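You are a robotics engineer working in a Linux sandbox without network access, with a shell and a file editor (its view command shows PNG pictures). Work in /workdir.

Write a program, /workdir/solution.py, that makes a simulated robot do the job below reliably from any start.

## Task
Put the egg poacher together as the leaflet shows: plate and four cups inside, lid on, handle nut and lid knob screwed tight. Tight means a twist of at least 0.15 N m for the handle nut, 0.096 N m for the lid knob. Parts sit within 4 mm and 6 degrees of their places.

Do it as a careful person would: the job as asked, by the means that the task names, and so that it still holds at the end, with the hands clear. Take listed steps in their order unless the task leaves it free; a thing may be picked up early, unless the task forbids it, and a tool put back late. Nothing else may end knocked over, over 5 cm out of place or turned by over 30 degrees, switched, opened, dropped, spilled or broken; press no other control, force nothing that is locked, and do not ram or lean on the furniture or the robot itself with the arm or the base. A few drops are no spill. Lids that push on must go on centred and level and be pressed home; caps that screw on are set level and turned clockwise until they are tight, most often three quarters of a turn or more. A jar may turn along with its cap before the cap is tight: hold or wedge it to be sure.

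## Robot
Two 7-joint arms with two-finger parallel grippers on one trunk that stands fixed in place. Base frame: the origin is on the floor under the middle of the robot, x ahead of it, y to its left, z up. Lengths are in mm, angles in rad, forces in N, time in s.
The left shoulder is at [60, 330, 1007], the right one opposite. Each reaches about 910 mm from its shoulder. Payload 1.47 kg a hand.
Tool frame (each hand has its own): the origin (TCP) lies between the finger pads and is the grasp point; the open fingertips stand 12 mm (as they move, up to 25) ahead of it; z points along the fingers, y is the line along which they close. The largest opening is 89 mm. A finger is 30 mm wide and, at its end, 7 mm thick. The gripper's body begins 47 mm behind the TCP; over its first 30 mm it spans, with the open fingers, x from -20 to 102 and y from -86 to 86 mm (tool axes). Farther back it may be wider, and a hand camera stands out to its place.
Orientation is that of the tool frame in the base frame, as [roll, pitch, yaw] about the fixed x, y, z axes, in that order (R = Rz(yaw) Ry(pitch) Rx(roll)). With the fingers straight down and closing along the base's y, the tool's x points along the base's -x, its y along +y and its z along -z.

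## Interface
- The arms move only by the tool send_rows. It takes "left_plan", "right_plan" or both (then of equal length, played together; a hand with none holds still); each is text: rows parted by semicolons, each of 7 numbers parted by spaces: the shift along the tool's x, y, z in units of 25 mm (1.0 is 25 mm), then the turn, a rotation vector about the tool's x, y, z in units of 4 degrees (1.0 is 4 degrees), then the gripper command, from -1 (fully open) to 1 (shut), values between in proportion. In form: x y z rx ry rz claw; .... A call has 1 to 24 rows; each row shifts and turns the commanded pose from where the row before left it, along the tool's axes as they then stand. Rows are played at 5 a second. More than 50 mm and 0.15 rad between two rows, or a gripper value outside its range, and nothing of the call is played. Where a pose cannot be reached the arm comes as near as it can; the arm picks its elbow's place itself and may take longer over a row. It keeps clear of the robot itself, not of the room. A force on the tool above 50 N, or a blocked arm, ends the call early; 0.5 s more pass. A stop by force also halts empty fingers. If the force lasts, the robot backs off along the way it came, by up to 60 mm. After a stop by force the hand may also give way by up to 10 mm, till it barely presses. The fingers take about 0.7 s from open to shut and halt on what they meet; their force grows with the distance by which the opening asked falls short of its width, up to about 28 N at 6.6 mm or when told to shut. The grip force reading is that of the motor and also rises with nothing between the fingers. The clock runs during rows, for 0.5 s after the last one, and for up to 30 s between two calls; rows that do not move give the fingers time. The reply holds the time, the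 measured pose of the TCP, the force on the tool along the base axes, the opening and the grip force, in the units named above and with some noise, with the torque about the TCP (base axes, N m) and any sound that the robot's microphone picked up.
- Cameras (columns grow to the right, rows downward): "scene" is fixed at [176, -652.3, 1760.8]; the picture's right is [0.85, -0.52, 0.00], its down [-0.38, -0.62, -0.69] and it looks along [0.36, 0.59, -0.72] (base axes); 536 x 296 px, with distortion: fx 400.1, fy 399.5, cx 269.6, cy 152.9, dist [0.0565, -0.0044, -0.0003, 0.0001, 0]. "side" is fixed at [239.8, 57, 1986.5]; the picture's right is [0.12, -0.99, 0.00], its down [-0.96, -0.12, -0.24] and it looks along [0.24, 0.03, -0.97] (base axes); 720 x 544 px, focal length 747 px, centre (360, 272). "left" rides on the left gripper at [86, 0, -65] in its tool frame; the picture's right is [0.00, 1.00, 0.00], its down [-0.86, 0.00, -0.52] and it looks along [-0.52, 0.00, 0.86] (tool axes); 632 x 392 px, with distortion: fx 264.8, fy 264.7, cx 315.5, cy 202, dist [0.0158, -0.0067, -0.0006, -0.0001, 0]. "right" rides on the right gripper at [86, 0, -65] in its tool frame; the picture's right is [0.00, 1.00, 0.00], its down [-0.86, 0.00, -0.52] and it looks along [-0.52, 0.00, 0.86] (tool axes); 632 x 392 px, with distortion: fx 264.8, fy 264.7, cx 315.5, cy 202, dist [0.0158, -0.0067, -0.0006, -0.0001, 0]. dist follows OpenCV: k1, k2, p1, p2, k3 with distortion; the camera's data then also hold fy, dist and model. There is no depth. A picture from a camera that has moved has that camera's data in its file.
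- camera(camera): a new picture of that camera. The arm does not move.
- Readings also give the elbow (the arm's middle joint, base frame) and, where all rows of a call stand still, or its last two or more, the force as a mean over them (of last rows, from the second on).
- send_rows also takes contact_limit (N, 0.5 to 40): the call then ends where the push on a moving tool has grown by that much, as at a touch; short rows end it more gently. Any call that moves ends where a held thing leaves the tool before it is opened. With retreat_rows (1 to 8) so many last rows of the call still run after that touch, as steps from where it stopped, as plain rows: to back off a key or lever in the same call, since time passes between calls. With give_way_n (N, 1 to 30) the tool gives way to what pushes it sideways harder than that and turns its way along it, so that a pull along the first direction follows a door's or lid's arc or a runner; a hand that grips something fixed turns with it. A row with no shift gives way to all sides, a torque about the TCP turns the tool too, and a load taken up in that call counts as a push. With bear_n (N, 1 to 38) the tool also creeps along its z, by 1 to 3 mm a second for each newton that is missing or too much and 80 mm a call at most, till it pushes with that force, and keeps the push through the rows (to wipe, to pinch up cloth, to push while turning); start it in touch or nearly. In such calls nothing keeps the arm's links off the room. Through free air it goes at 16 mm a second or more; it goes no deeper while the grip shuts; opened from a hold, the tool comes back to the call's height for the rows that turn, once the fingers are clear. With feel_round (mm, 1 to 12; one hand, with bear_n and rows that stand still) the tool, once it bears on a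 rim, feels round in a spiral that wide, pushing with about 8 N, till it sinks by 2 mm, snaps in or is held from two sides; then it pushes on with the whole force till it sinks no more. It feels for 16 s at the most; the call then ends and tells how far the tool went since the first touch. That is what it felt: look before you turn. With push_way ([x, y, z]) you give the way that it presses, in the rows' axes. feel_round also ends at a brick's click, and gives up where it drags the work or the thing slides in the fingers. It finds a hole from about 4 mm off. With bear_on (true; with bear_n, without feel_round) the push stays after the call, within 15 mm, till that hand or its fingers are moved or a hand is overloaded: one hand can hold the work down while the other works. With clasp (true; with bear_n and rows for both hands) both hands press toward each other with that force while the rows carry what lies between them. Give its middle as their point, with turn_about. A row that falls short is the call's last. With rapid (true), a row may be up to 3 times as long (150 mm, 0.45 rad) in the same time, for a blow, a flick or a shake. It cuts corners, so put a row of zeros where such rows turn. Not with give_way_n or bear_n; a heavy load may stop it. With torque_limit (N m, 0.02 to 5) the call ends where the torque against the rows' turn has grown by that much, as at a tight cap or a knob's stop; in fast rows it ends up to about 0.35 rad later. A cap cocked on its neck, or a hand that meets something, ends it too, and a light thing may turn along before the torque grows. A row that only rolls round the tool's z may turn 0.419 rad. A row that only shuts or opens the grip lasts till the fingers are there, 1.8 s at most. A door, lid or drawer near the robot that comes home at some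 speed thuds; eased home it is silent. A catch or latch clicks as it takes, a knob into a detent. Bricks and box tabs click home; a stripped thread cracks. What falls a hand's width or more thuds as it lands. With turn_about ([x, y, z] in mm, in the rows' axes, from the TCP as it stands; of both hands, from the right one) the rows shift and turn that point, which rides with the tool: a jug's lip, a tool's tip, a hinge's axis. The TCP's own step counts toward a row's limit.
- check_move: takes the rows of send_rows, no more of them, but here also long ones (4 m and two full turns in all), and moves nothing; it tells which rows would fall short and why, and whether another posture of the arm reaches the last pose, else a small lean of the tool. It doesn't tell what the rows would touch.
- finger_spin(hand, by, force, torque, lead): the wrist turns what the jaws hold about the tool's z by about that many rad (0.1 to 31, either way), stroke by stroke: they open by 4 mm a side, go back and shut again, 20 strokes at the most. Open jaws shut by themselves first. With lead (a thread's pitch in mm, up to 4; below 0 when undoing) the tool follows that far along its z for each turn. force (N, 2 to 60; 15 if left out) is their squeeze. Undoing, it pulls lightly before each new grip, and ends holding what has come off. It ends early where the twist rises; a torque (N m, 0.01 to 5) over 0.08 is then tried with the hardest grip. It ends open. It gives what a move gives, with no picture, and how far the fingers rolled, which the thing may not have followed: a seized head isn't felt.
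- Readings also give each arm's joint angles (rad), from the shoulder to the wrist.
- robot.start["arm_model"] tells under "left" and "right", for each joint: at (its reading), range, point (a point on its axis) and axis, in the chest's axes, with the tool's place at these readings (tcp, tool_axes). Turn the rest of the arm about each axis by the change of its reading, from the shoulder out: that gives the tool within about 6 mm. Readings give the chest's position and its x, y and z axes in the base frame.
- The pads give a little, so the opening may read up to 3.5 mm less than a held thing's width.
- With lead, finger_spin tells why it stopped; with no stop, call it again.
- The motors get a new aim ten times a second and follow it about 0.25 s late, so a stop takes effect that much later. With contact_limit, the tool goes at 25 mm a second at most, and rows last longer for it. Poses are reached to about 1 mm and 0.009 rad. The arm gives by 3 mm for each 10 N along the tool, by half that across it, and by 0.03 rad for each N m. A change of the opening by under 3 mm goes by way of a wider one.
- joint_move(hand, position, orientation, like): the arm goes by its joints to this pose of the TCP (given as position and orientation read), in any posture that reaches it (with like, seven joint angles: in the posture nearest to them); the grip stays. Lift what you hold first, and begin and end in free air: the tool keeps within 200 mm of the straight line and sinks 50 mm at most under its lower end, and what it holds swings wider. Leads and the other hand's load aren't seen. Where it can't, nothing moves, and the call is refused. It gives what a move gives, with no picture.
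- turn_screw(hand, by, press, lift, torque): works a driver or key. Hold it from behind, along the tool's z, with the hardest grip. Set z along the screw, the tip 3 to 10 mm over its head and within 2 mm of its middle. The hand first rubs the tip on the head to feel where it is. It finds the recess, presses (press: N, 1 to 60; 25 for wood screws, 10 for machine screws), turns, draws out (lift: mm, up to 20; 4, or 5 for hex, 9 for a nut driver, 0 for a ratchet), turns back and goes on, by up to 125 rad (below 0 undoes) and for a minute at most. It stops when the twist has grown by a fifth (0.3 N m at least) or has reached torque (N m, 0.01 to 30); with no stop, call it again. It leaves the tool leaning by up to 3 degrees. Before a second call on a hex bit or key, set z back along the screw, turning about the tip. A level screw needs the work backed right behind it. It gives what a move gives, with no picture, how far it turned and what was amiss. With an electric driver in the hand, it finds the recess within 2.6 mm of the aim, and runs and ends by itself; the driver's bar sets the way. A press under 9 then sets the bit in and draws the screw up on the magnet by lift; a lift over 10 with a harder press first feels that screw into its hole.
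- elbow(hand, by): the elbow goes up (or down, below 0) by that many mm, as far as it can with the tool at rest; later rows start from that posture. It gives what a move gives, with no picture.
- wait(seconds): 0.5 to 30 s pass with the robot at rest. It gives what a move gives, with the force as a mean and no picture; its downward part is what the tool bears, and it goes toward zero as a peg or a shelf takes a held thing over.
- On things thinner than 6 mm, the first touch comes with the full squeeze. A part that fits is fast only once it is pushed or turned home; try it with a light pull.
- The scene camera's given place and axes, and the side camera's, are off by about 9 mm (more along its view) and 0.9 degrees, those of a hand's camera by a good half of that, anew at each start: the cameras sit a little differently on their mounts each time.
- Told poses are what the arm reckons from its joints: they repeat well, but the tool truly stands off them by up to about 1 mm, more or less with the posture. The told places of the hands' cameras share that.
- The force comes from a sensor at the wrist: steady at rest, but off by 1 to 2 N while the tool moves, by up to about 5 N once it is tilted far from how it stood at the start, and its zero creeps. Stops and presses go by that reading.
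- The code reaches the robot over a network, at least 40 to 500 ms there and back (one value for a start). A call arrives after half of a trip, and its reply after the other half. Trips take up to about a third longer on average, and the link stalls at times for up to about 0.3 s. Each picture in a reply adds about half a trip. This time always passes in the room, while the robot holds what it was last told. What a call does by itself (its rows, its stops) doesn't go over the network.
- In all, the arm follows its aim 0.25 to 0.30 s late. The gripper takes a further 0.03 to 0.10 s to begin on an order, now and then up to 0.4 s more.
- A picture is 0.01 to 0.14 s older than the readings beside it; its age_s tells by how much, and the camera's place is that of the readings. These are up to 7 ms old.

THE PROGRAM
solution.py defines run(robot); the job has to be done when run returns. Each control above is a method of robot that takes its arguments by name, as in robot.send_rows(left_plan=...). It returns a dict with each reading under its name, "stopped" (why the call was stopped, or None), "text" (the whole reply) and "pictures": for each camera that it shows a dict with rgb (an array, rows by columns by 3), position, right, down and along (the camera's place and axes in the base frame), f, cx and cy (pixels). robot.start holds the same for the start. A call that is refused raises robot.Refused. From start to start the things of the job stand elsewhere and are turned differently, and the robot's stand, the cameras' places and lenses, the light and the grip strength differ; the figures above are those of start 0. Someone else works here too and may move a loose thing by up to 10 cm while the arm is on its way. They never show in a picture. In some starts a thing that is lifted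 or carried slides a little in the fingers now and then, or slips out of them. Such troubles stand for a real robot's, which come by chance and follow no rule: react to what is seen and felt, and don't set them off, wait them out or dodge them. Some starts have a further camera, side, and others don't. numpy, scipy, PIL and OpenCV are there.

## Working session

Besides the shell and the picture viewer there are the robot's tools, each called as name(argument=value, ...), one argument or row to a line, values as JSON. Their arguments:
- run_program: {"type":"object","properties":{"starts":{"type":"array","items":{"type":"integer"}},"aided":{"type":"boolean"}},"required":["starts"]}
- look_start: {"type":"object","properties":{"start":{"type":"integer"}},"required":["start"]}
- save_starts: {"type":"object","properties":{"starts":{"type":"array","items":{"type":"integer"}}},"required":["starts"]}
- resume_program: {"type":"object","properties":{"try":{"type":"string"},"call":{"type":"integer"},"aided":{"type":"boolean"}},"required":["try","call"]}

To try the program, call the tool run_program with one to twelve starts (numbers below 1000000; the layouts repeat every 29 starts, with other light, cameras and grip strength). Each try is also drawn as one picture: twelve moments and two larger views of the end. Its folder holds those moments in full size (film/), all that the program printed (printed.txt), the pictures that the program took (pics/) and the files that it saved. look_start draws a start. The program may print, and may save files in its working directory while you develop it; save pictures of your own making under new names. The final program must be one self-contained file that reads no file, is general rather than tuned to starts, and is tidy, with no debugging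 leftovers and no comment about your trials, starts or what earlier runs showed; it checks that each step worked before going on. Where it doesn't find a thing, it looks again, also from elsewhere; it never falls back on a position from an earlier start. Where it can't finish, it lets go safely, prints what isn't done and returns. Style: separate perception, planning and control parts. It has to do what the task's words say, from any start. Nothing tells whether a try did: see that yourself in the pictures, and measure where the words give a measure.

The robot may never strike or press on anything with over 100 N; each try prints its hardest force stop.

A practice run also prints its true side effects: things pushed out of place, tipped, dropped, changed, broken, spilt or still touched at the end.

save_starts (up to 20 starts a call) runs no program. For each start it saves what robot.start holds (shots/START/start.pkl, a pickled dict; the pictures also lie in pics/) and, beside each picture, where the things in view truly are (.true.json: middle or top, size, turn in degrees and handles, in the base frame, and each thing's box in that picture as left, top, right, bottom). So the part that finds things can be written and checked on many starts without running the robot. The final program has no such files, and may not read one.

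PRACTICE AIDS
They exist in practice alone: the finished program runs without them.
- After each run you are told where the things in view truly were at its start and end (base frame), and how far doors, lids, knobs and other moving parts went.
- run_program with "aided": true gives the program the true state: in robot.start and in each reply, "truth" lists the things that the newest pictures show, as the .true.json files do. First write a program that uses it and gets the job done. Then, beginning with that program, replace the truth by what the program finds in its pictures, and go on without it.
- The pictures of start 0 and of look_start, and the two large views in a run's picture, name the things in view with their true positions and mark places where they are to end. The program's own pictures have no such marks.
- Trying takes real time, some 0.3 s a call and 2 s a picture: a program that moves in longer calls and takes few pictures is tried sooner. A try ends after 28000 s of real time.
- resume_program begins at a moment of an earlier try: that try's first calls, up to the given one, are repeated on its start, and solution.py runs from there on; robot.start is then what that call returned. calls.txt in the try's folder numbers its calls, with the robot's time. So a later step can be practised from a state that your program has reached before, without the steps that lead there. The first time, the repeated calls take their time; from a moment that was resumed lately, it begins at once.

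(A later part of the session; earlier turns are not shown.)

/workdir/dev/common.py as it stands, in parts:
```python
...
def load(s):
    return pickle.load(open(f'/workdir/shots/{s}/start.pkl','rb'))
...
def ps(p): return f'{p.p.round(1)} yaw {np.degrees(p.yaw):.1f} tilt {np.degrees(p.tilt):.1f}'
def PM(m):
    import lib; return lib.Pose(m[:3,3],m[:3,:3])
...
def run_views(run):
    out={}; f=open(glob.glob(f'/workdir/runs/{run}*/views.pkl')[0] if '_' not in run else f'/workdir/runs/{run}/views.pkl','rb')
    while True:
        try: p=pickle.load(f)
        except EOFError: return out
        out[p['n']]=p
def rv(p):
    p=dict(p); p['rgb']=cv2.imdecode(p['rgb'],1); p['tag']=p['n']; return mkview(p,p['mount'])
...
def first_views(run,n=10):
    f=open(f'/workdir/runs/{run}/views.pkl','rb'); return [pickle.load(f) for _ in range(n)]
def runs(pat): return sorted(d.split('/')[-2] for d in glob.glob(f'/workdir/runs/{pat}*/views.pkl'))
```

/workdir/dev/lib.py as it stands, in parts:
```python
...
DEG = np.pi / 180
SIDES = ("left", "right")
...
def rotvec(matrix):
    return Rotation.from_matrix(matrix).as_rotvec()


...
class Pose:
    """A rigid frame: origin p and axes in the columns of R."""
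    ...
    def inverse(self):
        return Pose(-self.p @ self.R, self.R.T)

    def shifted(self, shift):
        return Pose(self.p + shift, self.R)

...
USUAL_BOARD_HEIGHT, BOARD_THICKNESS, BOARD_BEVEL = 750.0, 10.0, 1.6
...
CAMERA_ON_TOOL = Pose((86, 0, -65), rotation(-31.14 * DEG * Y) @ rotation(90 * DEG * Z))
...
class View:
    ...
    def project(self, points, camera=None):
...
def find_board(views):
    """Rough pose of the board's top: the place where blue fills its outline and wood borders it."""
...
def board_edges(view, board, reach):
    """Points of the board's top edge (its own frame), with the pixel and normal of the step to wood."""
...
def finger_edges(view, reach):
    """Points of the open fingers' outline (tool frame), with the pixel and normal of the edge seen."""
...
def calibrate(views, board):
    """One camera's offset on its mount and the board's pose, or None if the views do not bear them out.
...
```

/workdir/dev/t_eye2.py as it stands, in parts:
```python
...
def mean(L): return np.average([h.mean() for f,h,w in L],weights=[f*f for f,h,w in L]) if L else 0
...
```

```bash
cd /workdir/dev; cat parts/30_control.py; cat > t1.py <<'E'
from common import *; from lib import *
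for run in ('025_start120','025_start119'):
    P=first_views(run)
    print([ (p['mount'][:3].round(1),(p['mount'][3:]/DEG).round(2)) for p in (list(run_views(run).values())[12:40:27])])
    for p in P: p['mount']=np.zeros(6)
    vs=[rv(p) for p in P]; rough=find_board(vs[:2])
    for side,views,pp in (('L',vs[2:6],P[2:6]),('R',vs[6:10],P[6:10])):
        mount,board=calibrate(views,rough); print(side,mount[:3],mount[3:]/DEG,ps(board))
        b=board.shifted(-BOARD_BEVEL*Z)
        for v,p in zip(views,pp):
            pt,f,nn=board_edges(v,b,4); m=((v.project(b@pt)-f)*nn).sum(1)
            pt2,f2,n2=finger_edges(v,3); m2=((v.project(v.tool@pt2)-f2)*n2).sum(1)
            print('  ',len(m),np.percentile(abs(m),[50,90]),len(m2),np.percentile(abs(m2),[50,90]),'age',p.get('age_s'),'tool-vs-cam',(v.tool.p-PM(p['tool']).p),rotvec((PM(p['tool']).inverse()@v.tool).R)/DEG)
E
./py t1.py
```

```text
# ======================================================================================
# Control: the arms
# ======================================================================================

class Trouble(Exception):
    """A step did not work out."""


class Link:
    """The robot with its newest readings."""

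    def __init__(self, robot):
        self.robot, self.readings = robot, dict(robot.start)

    def call(self, control, **arguments):
        try:
            reply = getattr(self.robot, control)(**arguments)
        except self.robot.Refused as refusal:
            raise Trouble(f"{control} was refused: {refusal}") from refusal
        self.readings.update(reply)
        return reply


class Arm:
    """Moves one arm and its gripper."""

    FULL_OPENING = 89.0

    def __init__(self, link, side):
        self.link, self.side = link, side
        chest = Pose(link.readings["chest position"], np.array(link.readings["chest axes"]).T)
        self.chain = Kinematics(link.readings["arm_model"][side], chest)
        self.offset, self.mount = np.zeros(3), np.zeros(6)
        self.aim, self.asked_opening = self.pose, self.FULL_OPENING
        self.grip = self.taken_from = None
        self.first_pose = self.pose
        self.outward = np.sign(self.chain.shoulder[1]) * Y
        self.home = Pose(390 * X + 520 * self.outward + 1040 * Z, tool_axes(0))

    def _reading(self, name):
        return np.array(self.link.readings[f"{self.side}_{name}"], float)

    @property
    def pose(self):
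        return Pose(self._reading("position") + self.offset,
                    Rotation.from_euler("xyz", self._reading("orientation")).as_matrix())

    opening = property(lambda self: float(self._reading("opening")))
    force = property(lambda self: self._reading("ft_force"))
    torque = property(lambda self: self._reading("wrist_torque"))
    at_home = property(lambda self: norm(self.pose.p - self.home.p) < 20)
    tangled = property(lambda self: abs(self._reading("joint angles")[2]) > 1.3)
    stopped = property(lambda self: self.link.readings["stopped"])

    def _rows(self, poses):
        claw = np.clip(1 - 2 * self.asked_opening / self.FULL_OPENING, -1, 1)
        steps = [a.inverse() @ b for a, b in zip([self.aim] + poses, poses)]
        return ";".join(" ".join(f"{v:.5f}" for v in (*step.p / 25, *rotvec(step.R) / (4 * DEG), claw))
                        for step in steps)

    def can_follow(self, poses):
        rows = self._rows(poses[::-(len(poses) // 24 + 1)][::-1])
        return "every row is in reach" in self.link.call("check_move", **{f"{self.side}_plan": rows})["text"]

    def play(self, poses, **options):
        """Sends the tool through the poses, one row each; tells whether it got to the last."""
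        for i in range(0, len(poses), 24):
            batch = poses[i:i + 24]
            reply = self.link.call("send_rows", **{f"{self.side}_plan": self._rows(batch)}, **options)
            self.aim = batch[-1]
            if reply["stopped"] or "out of reach" in reply["text"]:
                self.aim = self.pose
                return False
        return True

    def through(self, waypoints, step=35.0, turn_step=0.14):
        """Poses, a row apart, along straight lines through the waypoints, with a pause at each."""
        poses = []
        for start, goal in zip([self.aim] + waypoints, waypoints):
            fine = [start] + self.chain.path(start, goal, 12)
            turn = 12 * max(a.angle_to(b) for a, b in zip(fine, fine[1:]))
            steps = int(np.ceil(max(norm(goal.p - start.p) / step, turn / turn_step, 1)))
            poses += self.chain.path(start, goal, steps) + [goal]
        return poses

    def move(self, goal, step=35.0, **options):
        return self.play(self.through([goal], step), **options)

    def back_off(self, distance=HOVER):
        """Draws the hand back along its fingers."""
        self.play(self.through([self.aim.backed(20), self.chain.drawn_in(self.aim.backed(distance))], step=12))

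    def settle(self, goal, tolerance=0.4, tries=4):
        """Works off the joints' dead band until the measured pose is the goal."""
        for _ in range(tries):
            miss, turn = goal.p - self.pose.p, rotvec(goal.R @ self.pose.R.T)
            if norm(miss[:2]) < tolerance and abs(miss[2]) < 1 and norm(turn) < 0.4 * DEG:
                break
            self.play([self.aim.shifted(0.8 * miss).turned(0.6 * turn)])

    def jump(self, goal):
        """Goes by the joints into the preferred posture for a pose high above the work."""
        angles = self.chain.posture(goal)
        if angles is None:
            raise Trouble(f"the {self.side} arm has no posture for a pose")
        self.link.call("joint_move", hand=self.side, position=(goal.p - self.offset).tolist(), like=angles.tolist(),
                       orientation=Rotation.from_matrix(goal.R).as_euler("xyz").tolist())
        self.aim = self.pose

    def set_opening(self, opening):
        self.asked_opening = opening
        self.play([self.aim])
        return self.opening

    def spin(self, **arguments):
        """Rolls what the jaws hold; gives how far they rolled and why they stopped, if they did."""
        reply = self.link.call("finger_spin", hand=self.side, **arguments)
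        self.aim, self.asked_opening = self.pose, self.opening
        return reply["fingers rolled"], reply["stopped"]

    def view(self):
        """Takes a picture, and ties the arm's readings to the frame its camera's place is told in."""
        view = View(self.link.call("camera", camera=self.side)["pictures"][self.side], self.opening, self.mount)
        correction = (view.tool.p - self.pose.p) * (0.4 if self.offset.any() else 1)
        self.offset, self.aim = self.offset + correction, self.aim.shifted(correction)
        return view
[(array([ 0.4,  0.9, 11.9]), array([-0.48,  0.32,  0.32])), (array([1.6, 5.4, 7.5]), array([-0.46, -0.4 ,  0.23]))]
L [1.59 5.4  7.54] [-0.46 -0.4   0.23] [595.4  29.4 749.2] yaw -0.1 tilt 0.4
   112 [0.28 1.36] 51 [0.05 0.18] age 0.108 tool-vs-cam [-3.37 -1.39 -1.05] [ 0.07 -0.14  0.02]
   83 [0.25 1.18] 59 [0.09 0.55] age 0.103 tool-vs-cam [ 0.42 -0.63 -0.72] [ 0.1   0.   -0.04]
   200 [0.08 0.19] 51 [0.1  0.23] age 0.111 tool-vs-cam [ 0.31  2.13 -0.61] [-0.02  0.08 -0.04]
   272 [0.11 0.35] 56 [0.08 0.44] age 0.096 tool-vs-cam [-2.23  1.48 -0.24] [-0.15 -0.    0.  ]
R [ 0.4   0.89 11.93] [-0.48  0.32  0.32] [595.7  31.6 750.4] yaw 0.0 tilt 0.1
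   237 [0.09 0.24] 60 [0.15 0.3 ] age 0.093 tool-vs-cam [-0.18 -0.41  0.03] [-0.03 -0.14 -0.06]
   170 [0.09 0.27] 52 [0.19 0.33] age 0.111 tool-vs-cam [ 0.15 -0.15 -0.06] [0.07 0.01 0.03]
   129 [0.05 0.17] 40 [0.18 0.28] age 0.096 tool-vs-cam [-0.1   0.25 -0.01] [0.01 0.07 0.01]
   133 [0.07 0.18] 46 [0.19 0.36] age 0.091 tool-vs-cam [-0.21  0.19 -0.09] [-0.09 -0.01 -0.02]
[(array([ 8.3,  4.6, -1.2]), array([ 0.09,  0.  , -0.3 ])), (array([ 1. , -2.1, -4.1]), array([ 0.04, -0.31, -0.28]))]
L [ 0.97 -2.12 -4.05] [ 0.04 -0.31 -0.28] [596.7  31.  750. ] yaw -0.0 tilt 0.0
   157 [0.07 0.71] 45 [0.19 1.57] age 0.033 tool-vs-cam [-0.37 -0.17 -0.01] [ 0.03  0.03 -0.03]
   139 [0.09 0.38] 54 [0.11 2.77] age 0.021 tool-vs-cam [-0.04 -0.06 -0.12] [-0.02 -0.07  0.09]
   228 [0.07 0.18] 54 [0.1  0.26] age 0.041 tool-vs-cam [-0.05  0.15 -0.06] [-0.04  0.03  0.03]
   337 [0.08 0.43] 55 [0.16 0.33] age 0.049 tool-vs-cam [-0.44 -0.01 -0.07] [0.07 0.04 0.04]
R [ 8.27  4.55 -1.17] [ 0.09  0.   -0.3 ] [595.2  30.2 749.9] yaw -0.1 tilt 0.1
   280 [0.1  0.26] 62 [0.13 0.36] age 0.017 tool-vs-cam [-0.39 -0.03  0.14] [-0.05 -0.02 -0.01]
   168 [0.11 0.27] 61 [0.11 0.36] age 0.028 tool-vs-cam [-0.04 -0.07  0.02] [ 0.05 -0.03  0.03]
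   137 [0.06 0.17] 56 [0.1  0.38] age 0.045 tool-vs-cam [ 0.09  0.22 -0.25] [-0.01 -0.    0.06]
   152 [0.07 0.2 ] 56 [0.14 0.26] age 0.032 tool-vs-cam [-0.2   0.12 -0.05] [-0.02  0.08  0.06]
```

```bash
cd /workdir/dev; grep -n "CAMERA_ON_TOOL" parts/*.py; cat > t1.py <<'E'
from common import *; from lib import *
for run in runs('02[2-5]'):
    V=run_views(run); out=[]
    for side in SIDES:
        P=[p for p in V.values() if p['side']==side][:5]
        # undo the offset filter
        off=np.zeros(3); A=[];b=[];rr=[]
        for p in P:
            told=Pose(p['position'],Rotation.from_matrix(np.array([p['right'],p['down'],p['along']]).T).as_matrix()); vt=told@CAMERA_ON_TOOL.inverse(); T=PM(p['tool'])
            k=0.4 if off.any() else 1
            if k==1: raw=None; off=np.array([1e-9,0,0]); d=np.zeros(3)
            else:
                rem=vt.p-T.p; corr=rem/0.6*0.4; off=off+corr; d=off+rem
            A.append(np.hstack([T.R,np.eye(3)])); b.append(d); rr.append(rotvec((T.inverse()@vt).R)/DEG)
        A=np.vstack(A); b=np.concatenate(b); x=np.linalg.lstsq(np.delete(A,2,1),b,rcond=None)[0]
        out.append((x[:2].round(1),np.abs(np.delete(A,2,1)@x-b).max().round(1),np.mean(rr,0).round(2)))
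    print(run,*out[0],'|',*out[1])
E
./py t1.py
```

```text
parts/06_hand.py:5:CAMERA_ON_TOOL = Pose((86, 0, -65), rotation(-31.14 * DEG * Y) @ rotation(90 * DEG * Z))
parts/10_view.py:19:        self.tool, self.opening = self.told @ CAMERA_ON_TOOL.inverse(), opening
parts/24_plan.py:209:        camera = axes @ CAMERA_ON_TOOL
parts/24_plan.py:213:        eye = tool @ CAMERA_ON_TOOL.p
parts/32_look.py:70:        arm.jump(Pose(610 * X + 290 * arm.outward + 1220 * Z, looking_down) @ Pose(-CAMERA_ON_TOOL.p))
022_start30 [0.3 0.1] 0.4 [-0.02  0.05 -0.03] | [ 0.3 -0. ] 0.2 [-0.    0.02 -0.  ]
022_start31 [ 0.3 -0. ] 0.2 [ 0.01 -0.01  0.08] | [ 0.4 -0.1] 0.3 [0.01 0.02 0.04]
022_start33 [ 0.3 -0. ] 0.2 [-0.03  0.03  0.05] | [ 0.4 -0.1] 0.2 [0.01 0.01 0.04]
022_start34 [ 0.3 -0.1] 0.3 [-0.03 -0.    0.14] | [ 0.4 -0.2] 0.3 [-0.01 -0.02  0.14]
022_start42 [0.2 0. ] 0.2 [-0.   -0.03  0.04] | [ 0.4 -0.1] 0.2 [ 0.   -0.03  0.03]
022_start43 [ 0.4 -0. ] 0.2 [-0.03 -0.01  0.02] | [0.4 0.1] 0.2 [-0.01  0.03  0.  ]
022_start47 [ 0.4 -0.1] 0.5 [-0.03  0.01  0.08] | [ 0.4 -0.1] 0.3 [ 0.01 -0.01  0.07]
022_start48 [0.4 0. ] 0.4 [-0.01  0.03 -0.03] | [0.3 0. ] 0.3 [-0.04  0.   -0.03]
022_start49 [0.3 0.1] 0.1 [-0.02  0.04 -0.02] | [ 0.4 -0. ] 0.3 [ 0.04  0.03 -0.  ]
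022_start51 [ 0.4 -0.1] 0.4 [-0.01  0.02  0.02] | [0.5 0. ] 0.4 [-0.03 -0.01  0.05]
022_start55 [0.4 0. ] 0.2 [ 0.01 -0.02 -0.02] | [0.3 0.1] 0.3 [ 0.01 -0.02 -0.02]
022_start57 [0.3 0. ] 0.5 [ 0.04 -0.01 -0.  ] | [0.5 0.1] 0.2 [0.   0.03 0.02]
023_start59 [ 0.4 -0.1] 0.2 [-0.02  0.01  0.07] | [ 0.4 -0.1] 0.3 [-0.01  0.03  0.08]
023_start64 [1.7 0.1] 0.3 [ 0.03 -0.   -0.05] | [0.3 0. ] 0.2 [ 0.04 -0.01 -0.07]
023_start66 [0.3 0.1] 0.4 [-0.   -0.    0.01] | [ 0.3 -0. ] 0.3 [-0.02  0.01 -0.01]
023_start68 [ 0.4 -0.1] 0.2 [-0.03 -0.02  0.07] | [ 0.3 -0.1] 0.1 [-0.   -0.04  0.08]
023_start69 [ 0.4 -0.2] 0.3 [0.01 0.02 0.09] | [ 0.4 -0.2] 0.3 [ 0.02 -0.03  0.07]
023_start70 [ 0.3 -0.1] 0.4 [0.04 0.01 0.05] | [0.4 0.1] 0.2 [0.02 0.04 0.05]
023_start73 [0.4 0.2] 0.2 [ 0.01  0.01 -0.02] | [0.3 0. ] 0.3 [-0.01  0.   -0.03]
023_start76 [0.4 0.1] 0.2 [ 0.02  0.01 -0.07] | [0.3 0.1] 0.3 [-0.02 -0.   -0.06]
023_start79 [0.4 0.1] 0.3 [ 0.03  0.04 -0.01] | [0.4 0.1] 0.4 [ 0.04  0.02 -0.02]
023_start81 [ 0.3 -0.1] 0.2 [0.01 0.   0.1 ] | [ 0.4 -0.1] 0.3 [0.01 0.02 0.07]
023_start82 [0.3 0. ] 0.3 [ 0.01 -0.02  0.02] | [0.2 0. ] 0.3 [0.01 0.   0.01]
023_start84 [0.9 0.1] 0.3 [ 0.   -0.02  0.02] | [0.3 0.1] 0.3 [ 0.02 -0.   -0.01]
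024_start100 [0.2 0. ] 0.2 [ 0.   -0.02  0.05] | [0.4 0. ] 0.1 [0.   0.02 0.05]
024_start101 [ 0.2 -0. ] 0.3 [0.02 0.   0.02] | [ 0.4 -0. ] 0.3 [0.01 0.03 0.03]
024_start106 [ 0.5 -0.1] 0.5 [ 0.    0.01 -0.02] | [ 0.3 -0.1] 0.3 [ 0.02 -0.02 -0.  ]
024_start107 [0.3 0. ] 0.2 [-0.01 -0.01  0.01] | [0.5 0.1] 0.2 [-0.01 -0.01  0.  ]
024_start108 [0.3 0.1] 0.3 [ 0.    0.   -0.03] | [0.4 0. ] 0.3 [-0.   -0.01 -0.04]
024_start109 [ 0.4 -0.1] 0.2 [-0.    0.01 -0.02] | [ 0.4 -0. ] 0.5 [-0.    0.02 -0.01]
024_start113 [0.5 0.1] 0.4 [-0.01 -0.01  0.03] | [0.4 0. ] 0.3 [-0.01 -0.01  0.03]
024_start115 [-0.4 -0.1] 0.8 [ 0.01 -0.03  0.05] | [ 2.2 -0.2] 0.4 [-0.01 -0.    0.06]
024_start89 [ 0.3 -0.1] 0.4 [-0.    0.03  0.09] | [0.4 0. ] 0.4 [-0.01  0.03  0.08]
024_start90 [ 0.3 -0. ] 0.3 [-0.02 -0.04  0.03] | [ 0.3 -0. ] 0.2 [ 0.01 -0.01  0.04]
024_start91 [0.3 0.1] 0.2 [ 0.   -0.02 -0.05] | [0.5 0. ] 0.4 [-0.   -0.02 -0.06]
024_start92 [0.2 0. ] 0.4 [ 0.03 -0.02 -0.05] | [0.3 0. ] 0.5 [-0.01  0.01 -0.05]
025_start116 [ 0.3 -0. ] 0.3 [ 0.    0.02 -0.01] | [0.3 0.1] 0.4 [ 0.01 -0.    0.05]
025_start117 [0.4 0.1] 0.2 [ 0.   -0.01 -0.05] | [0.4 0.1] 0.3 [ 0.01 -0.02 -0.09]
025_start118 [ 0.3 -0.1] 0.2 [-0.02  0.04  0.09] | [0.3 0. ] 0.3 [0.01 0.   0.06]
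025_start119 [ 0.3 -0.1] 0.3 [-0.    0.    0.04] | [0.3 0.1] 0.3 [-0.02  0.01  0.02]
025_start120 [3.2 0.1] 0.7 [ 0.03  0.   -0.01] | [ 0.4 -0.1] 0.2 [0.01 0.01 0.  ]
025_start121 [0.4 0.1] 0.4 [ 0.02 -0.05  0.02] | [0.3 0.1] 0.3 [-0.02 -0.01  0.01]
025_start122 [ 0.3 -0. ] 0.3 [-0. -0. -0.] | [0.3 0.1] 0.3 [ 0.01 -0.01 -0.  ]
025_start123 [ 0.4 -0. ] 0.2 [-0.03  0.01 -0.04] | [0.2 0.1] 0.4 [-0.02 -0.01 -0.02]
025_start124 [ 0.4 -0. ] 0.2 [-0.03 -0.01  0.03] | [ 0.3 -0. ] 0.2 [-0.   -0.02  0.01]
025_start125 [0.4 0.1] 0.3 [ 0.02  0.01 -0.09] | [0.3 0.3] 0.2 [ 0.01  0.01 -0.06]
025_start126 [ 0.4 -0.1] 0.3 [0.   0.01 0.01] | [0.3 0.1] 0.2 [ 0.04 -0.01 -0.01]
025_start127 [ 0.3 -0.3] 0.4 [-0.01  0.    0.12] | [ 0.5 -0.2] 0.3 [-0.    0.05  0.12]
```

```bash
cd /workdir/dev; cat > t1.py <<'E'
from common import *; from lib import *
for run in ['025_start120','024_start115','023_start64','023_start84','025_start119','025_start118','025_start127']:
    V=run_views(run); out=[]
    for side in SIDES:
        P=[p for p in V.values() if p['side']==side]
        off=np.zeros(3); A=[];b=[];rr=[]
        for p in P:
            told=Pose(p['position'],Rotation.from_matrix(np.array([p['right'],p['down'],p['along']]).T).as_matrix()); vt=told@CAMERA_ON_TOOL.inverse(); T=PM(p['tool'])
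            k=0.4 if off.any() else 1
            if k==1: raw=None; off=np.array([1e-9,0,0]); d=np.zeros(3)
            else:
                rem=vt.p-T.p; corr=rem/0.6*0.4; off=off+corr; d=off+rem
            A.append(np.hstack([T.R,np.eye(3)])); b.append(d); rr.append(rotvec((T.inverse()@vt).R)/DEG)
        A=np.vstack(A); b=np.concatenate(b); x=np.linalg.lstsq(A,b,rcond=None)[0]; r=(A@x-b).reshape(-1,3)
        print(run,side,len(P),x[:3],'res',r.std(0),abs(r).max(0),'mount',P[-1]['mount'][:3], 'in tool',CAMERA_ON_TOOL.R@P[-1]['mount'][:3])
for s in sorted(int(d.split('/')[-1]) for d in glob.glob('/workdir/shots/*')):
    r=load(s); o=[]
    for side in SIDES:
        p=r['pictures'][side]; T=Pose(r[side+'_position'],Rotation.from_euler('xyz',r[side+'_orientation']).as_matrix())
        o.append(T.inverse()@np.array(p['position']))
    print(s,*o,np.array(r['chest position']),np.array(r['chest axes'])[0]*1000)
E
./py t1.py
```

```text
025_start120 left 205 [3.06 0.   1.98] res [0.17 0.17 0.23] [0.59 0.55 0.89] mount [1.59 5.4  7.54] in tool [-8.52  1.59  3.66]
025_start120 right 90 [0.25 0.03 0.16] res [0.16 0.2  0.23] [0.49 0.56 0.89] mount [ 0.4   0.89 11.93] in tool [-6.93  0.4   9.75]
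024_start115 left 74 [-0.61 -0.1   1.74] res [0.18 0.18 0.21] [0.48 0.56 0.83] mount [ -1.38  -4.18 -11.92] in tool [ 9.74 -1.38 -8.04]
024_start115 right 110 [ 2.04 -0.14  1.4 ] res [0.2  0.23 0.23] [0.71 0.81 1.12] mount [-3.69  5.7  11.15] in tool [-10.64  -3.69   6.6 ]
023_start64 left 8 [1.6  0.16 0.84] res [0.08 0.15 0.2 ] [0.16 0.25 0.32] mount [1.47 5.84 4.15] in tool [-7.14  1.47  0.53]
023_start64 right 40 [0.32 0.11 0.35] res [0.14 0.23 0.24] [0.35 0.55 0.62] mount [-2.2  -0.47  2.26] in tool [-0.76 -2.2   2.17]
023_start84 left 5 [0.9  0.09 0.34] res [0.09 0.01 0.16] [0.13 0.02 0.27] mount [0. 0. 0.] in tool [0. 0. 0.]
023_start84 right 65 [0.35 0.05 0.31] res [0.17 0.21 0.22] [0.46 0.58 0.65] mount [-4.37  0.09 -2.86] in tool [ 1.41 -4.37 -2.5 ]
025_start119 left 59 [ 0.34 -0.03  0.55] res [0.18 0.21 0.2 ] [0.6 0.5 0.6] mount [ 0.97 -2.12 -4.05] in tool [ 3.91  0.97 -2.37]
025_start119 right 66 [ 0.3  -0.    0.42] res [0.16 0.19 0.19] [0.38 0.44 0.47] mount [ 8.27  4.55 -1.17] in tool [-3.29  8.27 -3.36]
025_start118 left 62 [ 0.29 -0.09  0.37] res [0.19 0.21 0.25] [0.43 0.66 1.23] mount [-5.43 -1.4   7.46] in tool [-2.66 -5.43  7.11]
025_start118 right 63 [ 0.35 -0.08  0.46] res [0.21 0.2  0.22] [0.66 0.59 0.7 ] mount [-6.66  0.61  1.46] in tool [-1.28 -6.66  0.93]
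025_start127 left 25 [ 0.31 -0.2   0.34] res [0.17 0.14 0.2 ] [0.37 0.29 0.49] mount [-4.71  5.96  7.46] in tool [-8.96 -4.71  3.31]
025_start127 right 91 [ 0.34 -0.15  0.33] res [0.15 0.18 0.16] [0.44 0.42 0.35] mount [ 6.48 -2.79  0.42] in tool [2.18 6.48 1.8 ]
0 [ 86.5   -1.11 -65.  ] [ 85.97   0.33 -65.17] [  -0.     0.1 1007. ] [1000.     0.4    0. ]
1 [ 84.44  -0.17 -64.94] [ 86.7    0.21 -65.2 ] [   0.     0.1 1007. ] [1000.     0.4    0. ]
2 [ 88.5    0.29 -65.1 ] [ 85.34  -0.4  -65.64] [  -0.2    0.1 1006.7] [1000.     0.4    0. ]
3 [ 85.93   1.51 -64.73] [ 86.4   -0.45 -65.1 ] [   0.    -0.  1007.1] [1000.     0.4    0. ]
4 [ 87.5   0.7 -64.9] [ 86.    -0.49 -65.2 ] [   0.1   -0.1 1007.1] [1000.     0.4    0. ]
5 [ 85.47  -1.67 -64.77] [ 86.5   0.8 -65.4] [  -0.   -0. 1007.] [1000.    0.    0.]
6 [ 88.07  -1.17 -64.78] [ 85.37  -0.13 -65.31] [   0.1   -0.1 1007. ] [1000.     0.4    0. ]
7 [ 86.97  -1.42 -65.27] [ 86.     0.78 -65.  ] [   0.2    0.  1007.1] [1000.     0.4    0. ]
8 [ 85.7    1.99 -65.  ] [ 86.8   -0.97 -65.5 ] [  -0.1    0.  1007. ] [1000.     0.4    0. ]
9 [ 85.07   1.   -65.07] [ 86.7    0.04 -65.2 ] [   0.1    0.2 1006.9] [1000.    0.    0.]
10 [ 85.    0.4 -65.1] [ 86.87  -0.04 -65.37] [   0.     0.  1006.9] [1000.     0.4    0. ]
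11 [ 85.5   -0.87 -64.7 ] [ 86.5    0.22 -65.  ] [   0.1   -0.1 1007.1] [1000.     0.4    0. ]
12 [ 85.8    1.76 -65.06] [ 86.87  -0.79 -65.17] [   0.1   -0.2 1007. ] [1000.     0.4    0. ]
13 [ 87.1   -1.14 -65.  ] [ 85.5    0.44 -65.3 ] [  -0.1   -0.  1006.9] [1000.     0.4    0. ]
14 [ 87.53   1.05 -64.92] [ 86.17  -0.65 -65.21] [   0.    0. 1007.] [1000.     0.4    0. ]
15 [ 86.6   -1.53 -64.9 ] [ 86.     0.63 -65.4 ] [   0.   -0. 1007.] [1000.     0.4    0. ]
16 [ 85.     0.76 -64.7 ] [ 86.8   -0.32 -65.1 ] [   0.     0.1 1006.9] [1000.     0.4    0. ]
17 [ 85.4   -1.59 -64.8 ] [ 86.5    0.59 -65.6 ] [   0.2    0.  1006.8] [1000.     0.4    0. ]
18 [ 84.8   -0.43 -64.7 ] [ 87.1    0.47 -64.9 ] [   0.     0.1 1007. ] [1000.     0.4    0. ]
19 [ 85.67   1.25 -65.07] [ 86.8   -0.59 -65.1 ] [  -0.2    0.1 1006.9] [1000.    0.    0.]
20 [ 87.17   1.24 -65.08] [ 86.1   -0.54 -65.  ] [   0.1   -0.1 1006.9] [1000.     0.4    0. ]
21 [ 86.2    1.44 -65.  ] [ 86.37  -0.2  -65.07] [  -0.1   -0.1 1007.1] [1000.    0.    0.]
22 [ 85.9   -1.79 -64.9 ] [ 86.37   0.77 -65.17] [   0.2   -0.1 1007.1] [1000.     0.4    0. ]
23 [ 85.2   -1.48 -65.  ] [ 86.4    0.78 -65.1 ] [   0.     0.1 1007.1] [1000.     0.4    0. ]
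24 [ 86.74  -2.26 -64.79] [ 85.9    0.69 -65.5 ] [   0.1    0.1 1006.9] [1000.    0.    0.]
25 [ 86.27   1.36 -65.07] [ 86.37  -0.56 -65.17] [  -0.1   -0.3 1007.1] [1000.    0.    0.]
26 [ 87.83  -0.45 -65.33] [ 85.87  -0.13 -65.27] [  -0.1   -0.1 1006.8] [1000.     0.4    0. ]
27 [ 87.7   -1.12 -64.9 ] [ 85.57   0.2  -65.07] [   0.    -0.  1006.8] [1000.     0.4    0. ]
28 [ 85.4  -2.  -64.9] [ 86.6    0.71 -65.5 ] [   0.2    0.  1007.1] [1000.     0.4    0. ]
```

```bash
cd /workdir/dev; cat parts/00_head.py parts/06_hand.py; grep -n "mount" parts/*.py exp/*.py *.py | grep -v "^lib.py\|^t[0-9]" | cut -c1-170 | head -50
```

```text
"""Assembles the egg poacher as its leaflet shows, with two arms and their hand cameras."""
import contextlib
import copy
import itertools
from dataclasses import dataclass
from functools import cache, cached_property

import cv2
import numpy as np
from scipy.spatial import cKDTree
from scipy.spatial.transform import Rotation

# ======================================================================================
# Geometry (mm and rad, base frame unless stated)
# ======================================================================================

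X, Y, Z = np.eye(3)
DEG = np.pi / 180
SIDES = ("left", "right")


def norm(v):
    return np.linalg.norm(v, axis=-1)


def unit(v):
    v = np.asarray(v, float)
    return v / np.maximum(norm(v), 1e-12)[..., None]


def wrap(angle, period=2 * np.pi):
    return (angle + period / 2) % period - period / 2


def azimuth(v):
    return np.arctan2(v[..., 1], v[..., 0])


def towards(angle):
    """Level unit vector(s) with that azimuth."""
    return np.stack([np.cos(angle), np.sin(angle), np.zeros_like(angle, float)], -1)


def level_distance(a, b):
    return norm((a - b)[..., :2])


def full_circle(count):
    return np.arange(count) * 2 * np.pi / count


def rotation(vector):
    return cv2.Rodrigues(np.asarray(vector, float))[0]


def rotvec(matrix):
    return Rotation.from_matrix(matrix).as_rotvec()


def swing(a, b):
    """Rotation vector of the shortest turn from direction a to direction b."""
    axis = np.cross(a, b)
    if norm(axis) < 1e-9 and a @ b < 0:
        return unit(np.cross(a, X if abs(a[0]) < 0.9 else Y)) * np.pi
    return unit(axis) * np.arctan2(norm(axis), a @ b)


class Pose:
    """A rigid frame: origin p and axes in the columns of R."""

    def __init__(self, p=(0, 0, 0), R=np.eye(3)):
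        self.p, self.R = np.array(p, float), np.array(R, float)

    @classmethod
    def upright(cls, p, yaw=0.0):
        return cls(p, rotation(Z * yaw))

    def __matmul__(self, other):
        if isinstance(other, Pose):
            return Pose(self.p + self.R @ other.p, self.R @ other.R)
        return self.p + np.asarray(other, float) @ self.R.T

    def inverse(self):
        return Pose(-self.p @ self.R, self.R.T)

    def shifted(self, shift):
        return Pose(self.p + shift, self.R)

    def at_height(self, z):
        return Pose([self.p[0], self.p[1], z], self.R)

    def turned(self, vector, about=None):
        about = self.p if about is None else about
        turn = rotation(vector)
        return Pose(about + turn @ (self.p - about), turn @ self.R)

    def backed(self, distance):
        return self @ Pose(-distance * Z)

    def angle_to(self, other):
        return norm(rotvec(self.R.T @ other.R))

    matrix = property(lambda self: np.block([[self.R, self.p[:, None]], [np.zeros(3), 1]]))
    x = property(lambda self: self.R[:, 0])
    y = property(lambda self: self.R[:, 1])
    z = property(lambda self: self.R[:, 2])
    yaw = property(lambda self: azimuth(self.x))
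    tilt = property(lambda self: np.arccos(np.clip(self.R[2, 2], -1, 1)))


def tool_axes(heading, lean=(0, 0, 0)):
    """Fingers down with the camera on the side of `heading`, then leant by a rotation vector."""
    return rotation(lean) @ rotation(Z * heading) @ np.diag([1.0, -1.0, -1.0])


def heading_and_lean(axes):
    lean = swing(-Z, axes[:, 2])
    return azimuth(rotation(-lean) @ axes[:, 0]), lean


def lean_towards(direction, angle):
    """The lean that makes the fingers point that much along a level direction."""
    return unit(np.cross(-Z, direction)) * angle
# ======================================================================================
# Models: the hand
# ======================================================================================

CAMERA_ON_TOOL = Pose((86, 0, -65), rotation(-31.14 * DEG * Y) @ rotation(90 * DEG * Z))
FINGER_OFFSET = np.array([0, 0.4, 0])
OPEN_FINGER_EDGES = np.array([[(-14.8, 44.45, 5), (-14.8, 44.45, -16)], [(10, 44.45, 11), (-10, 44.45, 11)],
                              [(16, 51.05, 7), (16, 51.05, -3)], [(14, 50, 11.7), (14, 47, 11.7)]])


def tip_reach(opening):
    """How far the fingertips stand ahead of the TCP; they swing on 55 mm links."""
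    return np.sqrt(55.0 ** 2 - (opening / 2 - 8.1) ** 2) - 29.5


def finger_outlines(opening):
    """Corner points (tool frame) of convex pieces that cover the fingers in a hand camera's picture."""
    tip, pieces = tip_reach(opening), []
    for sign in (1, -1):
        for stations in (((0, 0, 8), (34, 0, 13)), ((32, -1, 13), (38, -4, 25), (60, -22, 30))):
            pieces.append(np.array([(x, sign * (opening / 2 + y), tip - back)
                                    for back, *span in stations for y in span for x in (-16, 16)]))
    return pieces


@cache
def hand_boxes(width, opening):
    """Boxes (tool frame) round all that the hand sweeps as it comes in at that opening and shuts to that width."""
    tip, half = tip_reach(width), opening / 2
    fingers = [[(-15, width / 2, -50), (15, half + 7, tip)], [(-17, width / 2, -50), (17, half + 16, tip - 8)]]
    mirrored = [[(low[0], -high[1], low[2]), (high[0], -low[1], high[2])] for low, high in fingers]
    behind = [[(back, -wide, end), (front, wide, start)] for back, front, wide, start, end in (
        (-17, 17, half + 28, tip - 43, -80), (-10, 10, half + 42, tip - 54, -90), (-10, 10, 54 + 0.72 * half, tip - 61, -100),
        (-26, 36, 53, -46, -150), (-59, 0, 20, -77, -120), (36, 110, 15, -62, -125), (-42, 42, 52, -100, -280))]
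    return np.array(fingers + mirrored + behind, float)


def box_points(boxes, per_edge=2):
    """A lattice of points through each box; just the corners by default."""
    shares = np.indices((per_edge,) * 3).reshape(3, -1).T / (per_edge - 1)
    return (boxes[:, :1] + shares * (boxes[:, 1:] - boxes[:, :1])).reshape(-1, 3)


def any_within(points, boxes, margin):
    low, high = boxes[:, 0] - margin, boxes[:, 1] + margin
    points = points[((points > low.min(0)) & (points < high.max(0))).all(1)]
    return any(((points > a) & (points < b)).all(1).any() for a, b in zip(low, high))
parts/10_view.py:2:# Perception: pictures, the board and the cameras' mounts
parts/10_view.py:12:    def __init__(self, picture, opening, mount=np.zeros(6)):
parts/10_view.py:21:        self.remount(mount)
parts/10_view.py:23:    def remount(self, mount):
parts/10_view.py:25:        self.camera = self.told @ pose_from(mount)
parts/10_view.py:186:    """One camera's offset on its mount and the board's pose, or None if the views do not bear them out.
parts/10_view.py:195:    mount, board = views[0].told.inverse() @ correction @ views[0].camera, correction @ board
parts/10_view.py:196:    guess[:6] = *mount.p, *rotvec(mount.R)
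parts/10_view.py:208:        view.remount(guess[:6])
parts/10_view.py:219:        view.remount(guess[:6])
parts/30_control.py:33:        self.offset, self.mount = np.zeros(3), np.zeros(6)
parts/30_control.py:123:        view = View(self.link.call("camera", camera=self.side)["pictures"][self.side], self.opening, self.mount)
parts/32_look.py:59:            arm.mount, board = result
parts/32_look.py:76:        overview.remount(arm.mount)
exp/e10.py:7:    a=Arm(link,'left'); a.offset,a.mount=d['arms'][0][:2]; a.aim=a.pose; a.asked_opening=a.opening
exp/e10.py:43:    b=Arm(link,'right'); b.offset,b.mount=d['arms'][1][:2]; b.aim=b.pose; b.asked_opening=30
exp/e12.py:5:    if RNG[0] is None: RNG[0]=np.random.default_rng(int(abs(arm.mount[0])*1e6))
exp/e8.py:7:    a=Arm(link,'left'); a.offset,a.mount=d['arms'][0][:2]; a.aim=a.pose; a.asked_opening=a.opening
exp/e9.py:7:    a=Arm(link,'left'); a.offset,a.mount=d['arms'][0][:2]; a.aim=a.pose; a.asked_opening=a.opening
exp/e9.py:32:    b=Arm(link,'right'); b.offset,b.mount=d['arms'][1][:2]; b.aim=b.pose; b.asked_opening=40
exp/trace.py:39:    p.update(opening=self.opening,side=self.side,mount=self.mount,truth=self.link.readings.get('truth'),state=state(JOB[0]) if JOB[0] else None,n=NP[0],to
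exp/trace.py:85:    pickle.dump(dict(state(self),readings={k:v for k,v in link.readings.items() if k!='pictures'},arms=[(a.offset,a.mount,a.aim.matrix,a.asked_opening) fo
exp/util.py:19:    v=arm.view(); p=dict(arm.link.last); p.update(opening=arm.opening,side=arm.side,tag=tag,mount=arm.mount); SHOTS.append(p); return v
exp/util.py:41:        a.mount,a.board,m=calibrate(V,board); log(s,a.mount,ps(a.board),np.median(abs(m)),a.offset)
exp/util.py:69:    pickle.dump(dict(start={k:v for k,v in link.readings.items() if k!='pictures'},arms={s:(a.offset,a.mount,a.aim.p,a.aim.R,a.asked_opening,a.board.p,a.bo
exp/util.py:73:        a.offset,a.mount,p,R,a.asked_opening,bp,bR=d['arms'][s]; a.aim=Pose(p,R); a.board=Pose(bp,bR)
common.py:14:def mkview(p,mount=np.zeros(6)):
common.py:16:    v=lib.View(p,p['opening'],mount); v.tag=p['tag']; v.side=p['side']; v.raw=p['rgb']; return v
common.py:57:    p=dict(p); p['rgb']=cv2.imdecode(p['rgb'],1); p['tag']=p['n']; return mkview(p,p['mount'])
t_cal2.py:5:    for p in P: p['mount']=np.zeros(6)
t_cal2.py:8:        mount,board=calibrate(views,rough); Q.append((sum(len(board_edges(view, board.shifted(-BOARD_BEVEL*Z), 1)[0]) for view in views),np.mean([edge_scores(
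t_cal2.py:11:        if abs(zs[-1])>0.9 or len(sys.argv)>3: print(run,side,'z%.1f'%zs[-1],mount[:3].round(1),(mount[3:]/DEG).round(2),'fing',(abs(fm)<1).sum(),len(fm),'op
t_eye.py:11:        P=[dict(p,mount=Cal[s,p['side']]) for p in S if not isinstance(p['tag'],str) and norm(p['tag'][1]-t['centre'])<1]
t_eye.py:21:        v=mkview(p,p['mount']); face=np.sign(pose.z@(v.camera.p-pose.p)); g=Grid((-15,-15),(15,15),0.3).points(7.5*face)
t_eye2.py:7:        V=[mkview(p,p['mount']) for p in P]; pose=handle_fit(V,p).pose; L=[]
t_survey.py:4:    V=run_views(run); t0=time.time(); mounts={V[n]['side']:V[n]['mount'] for n in V if n>10}
t_survey.py:5:    vs=[rv(dict(V[n],mount=np.zeros(6))) for n in range(1,11)]; rough=find_board(vs[:2]); o=''
t_survey.py:7:        m,b,miss=calibrate(vs[2+4*k:6+4*k],rough); vs[k].remount(m); o+=' cal %d/%d'%((abs(miss)<1).sum(),len(miss))
```

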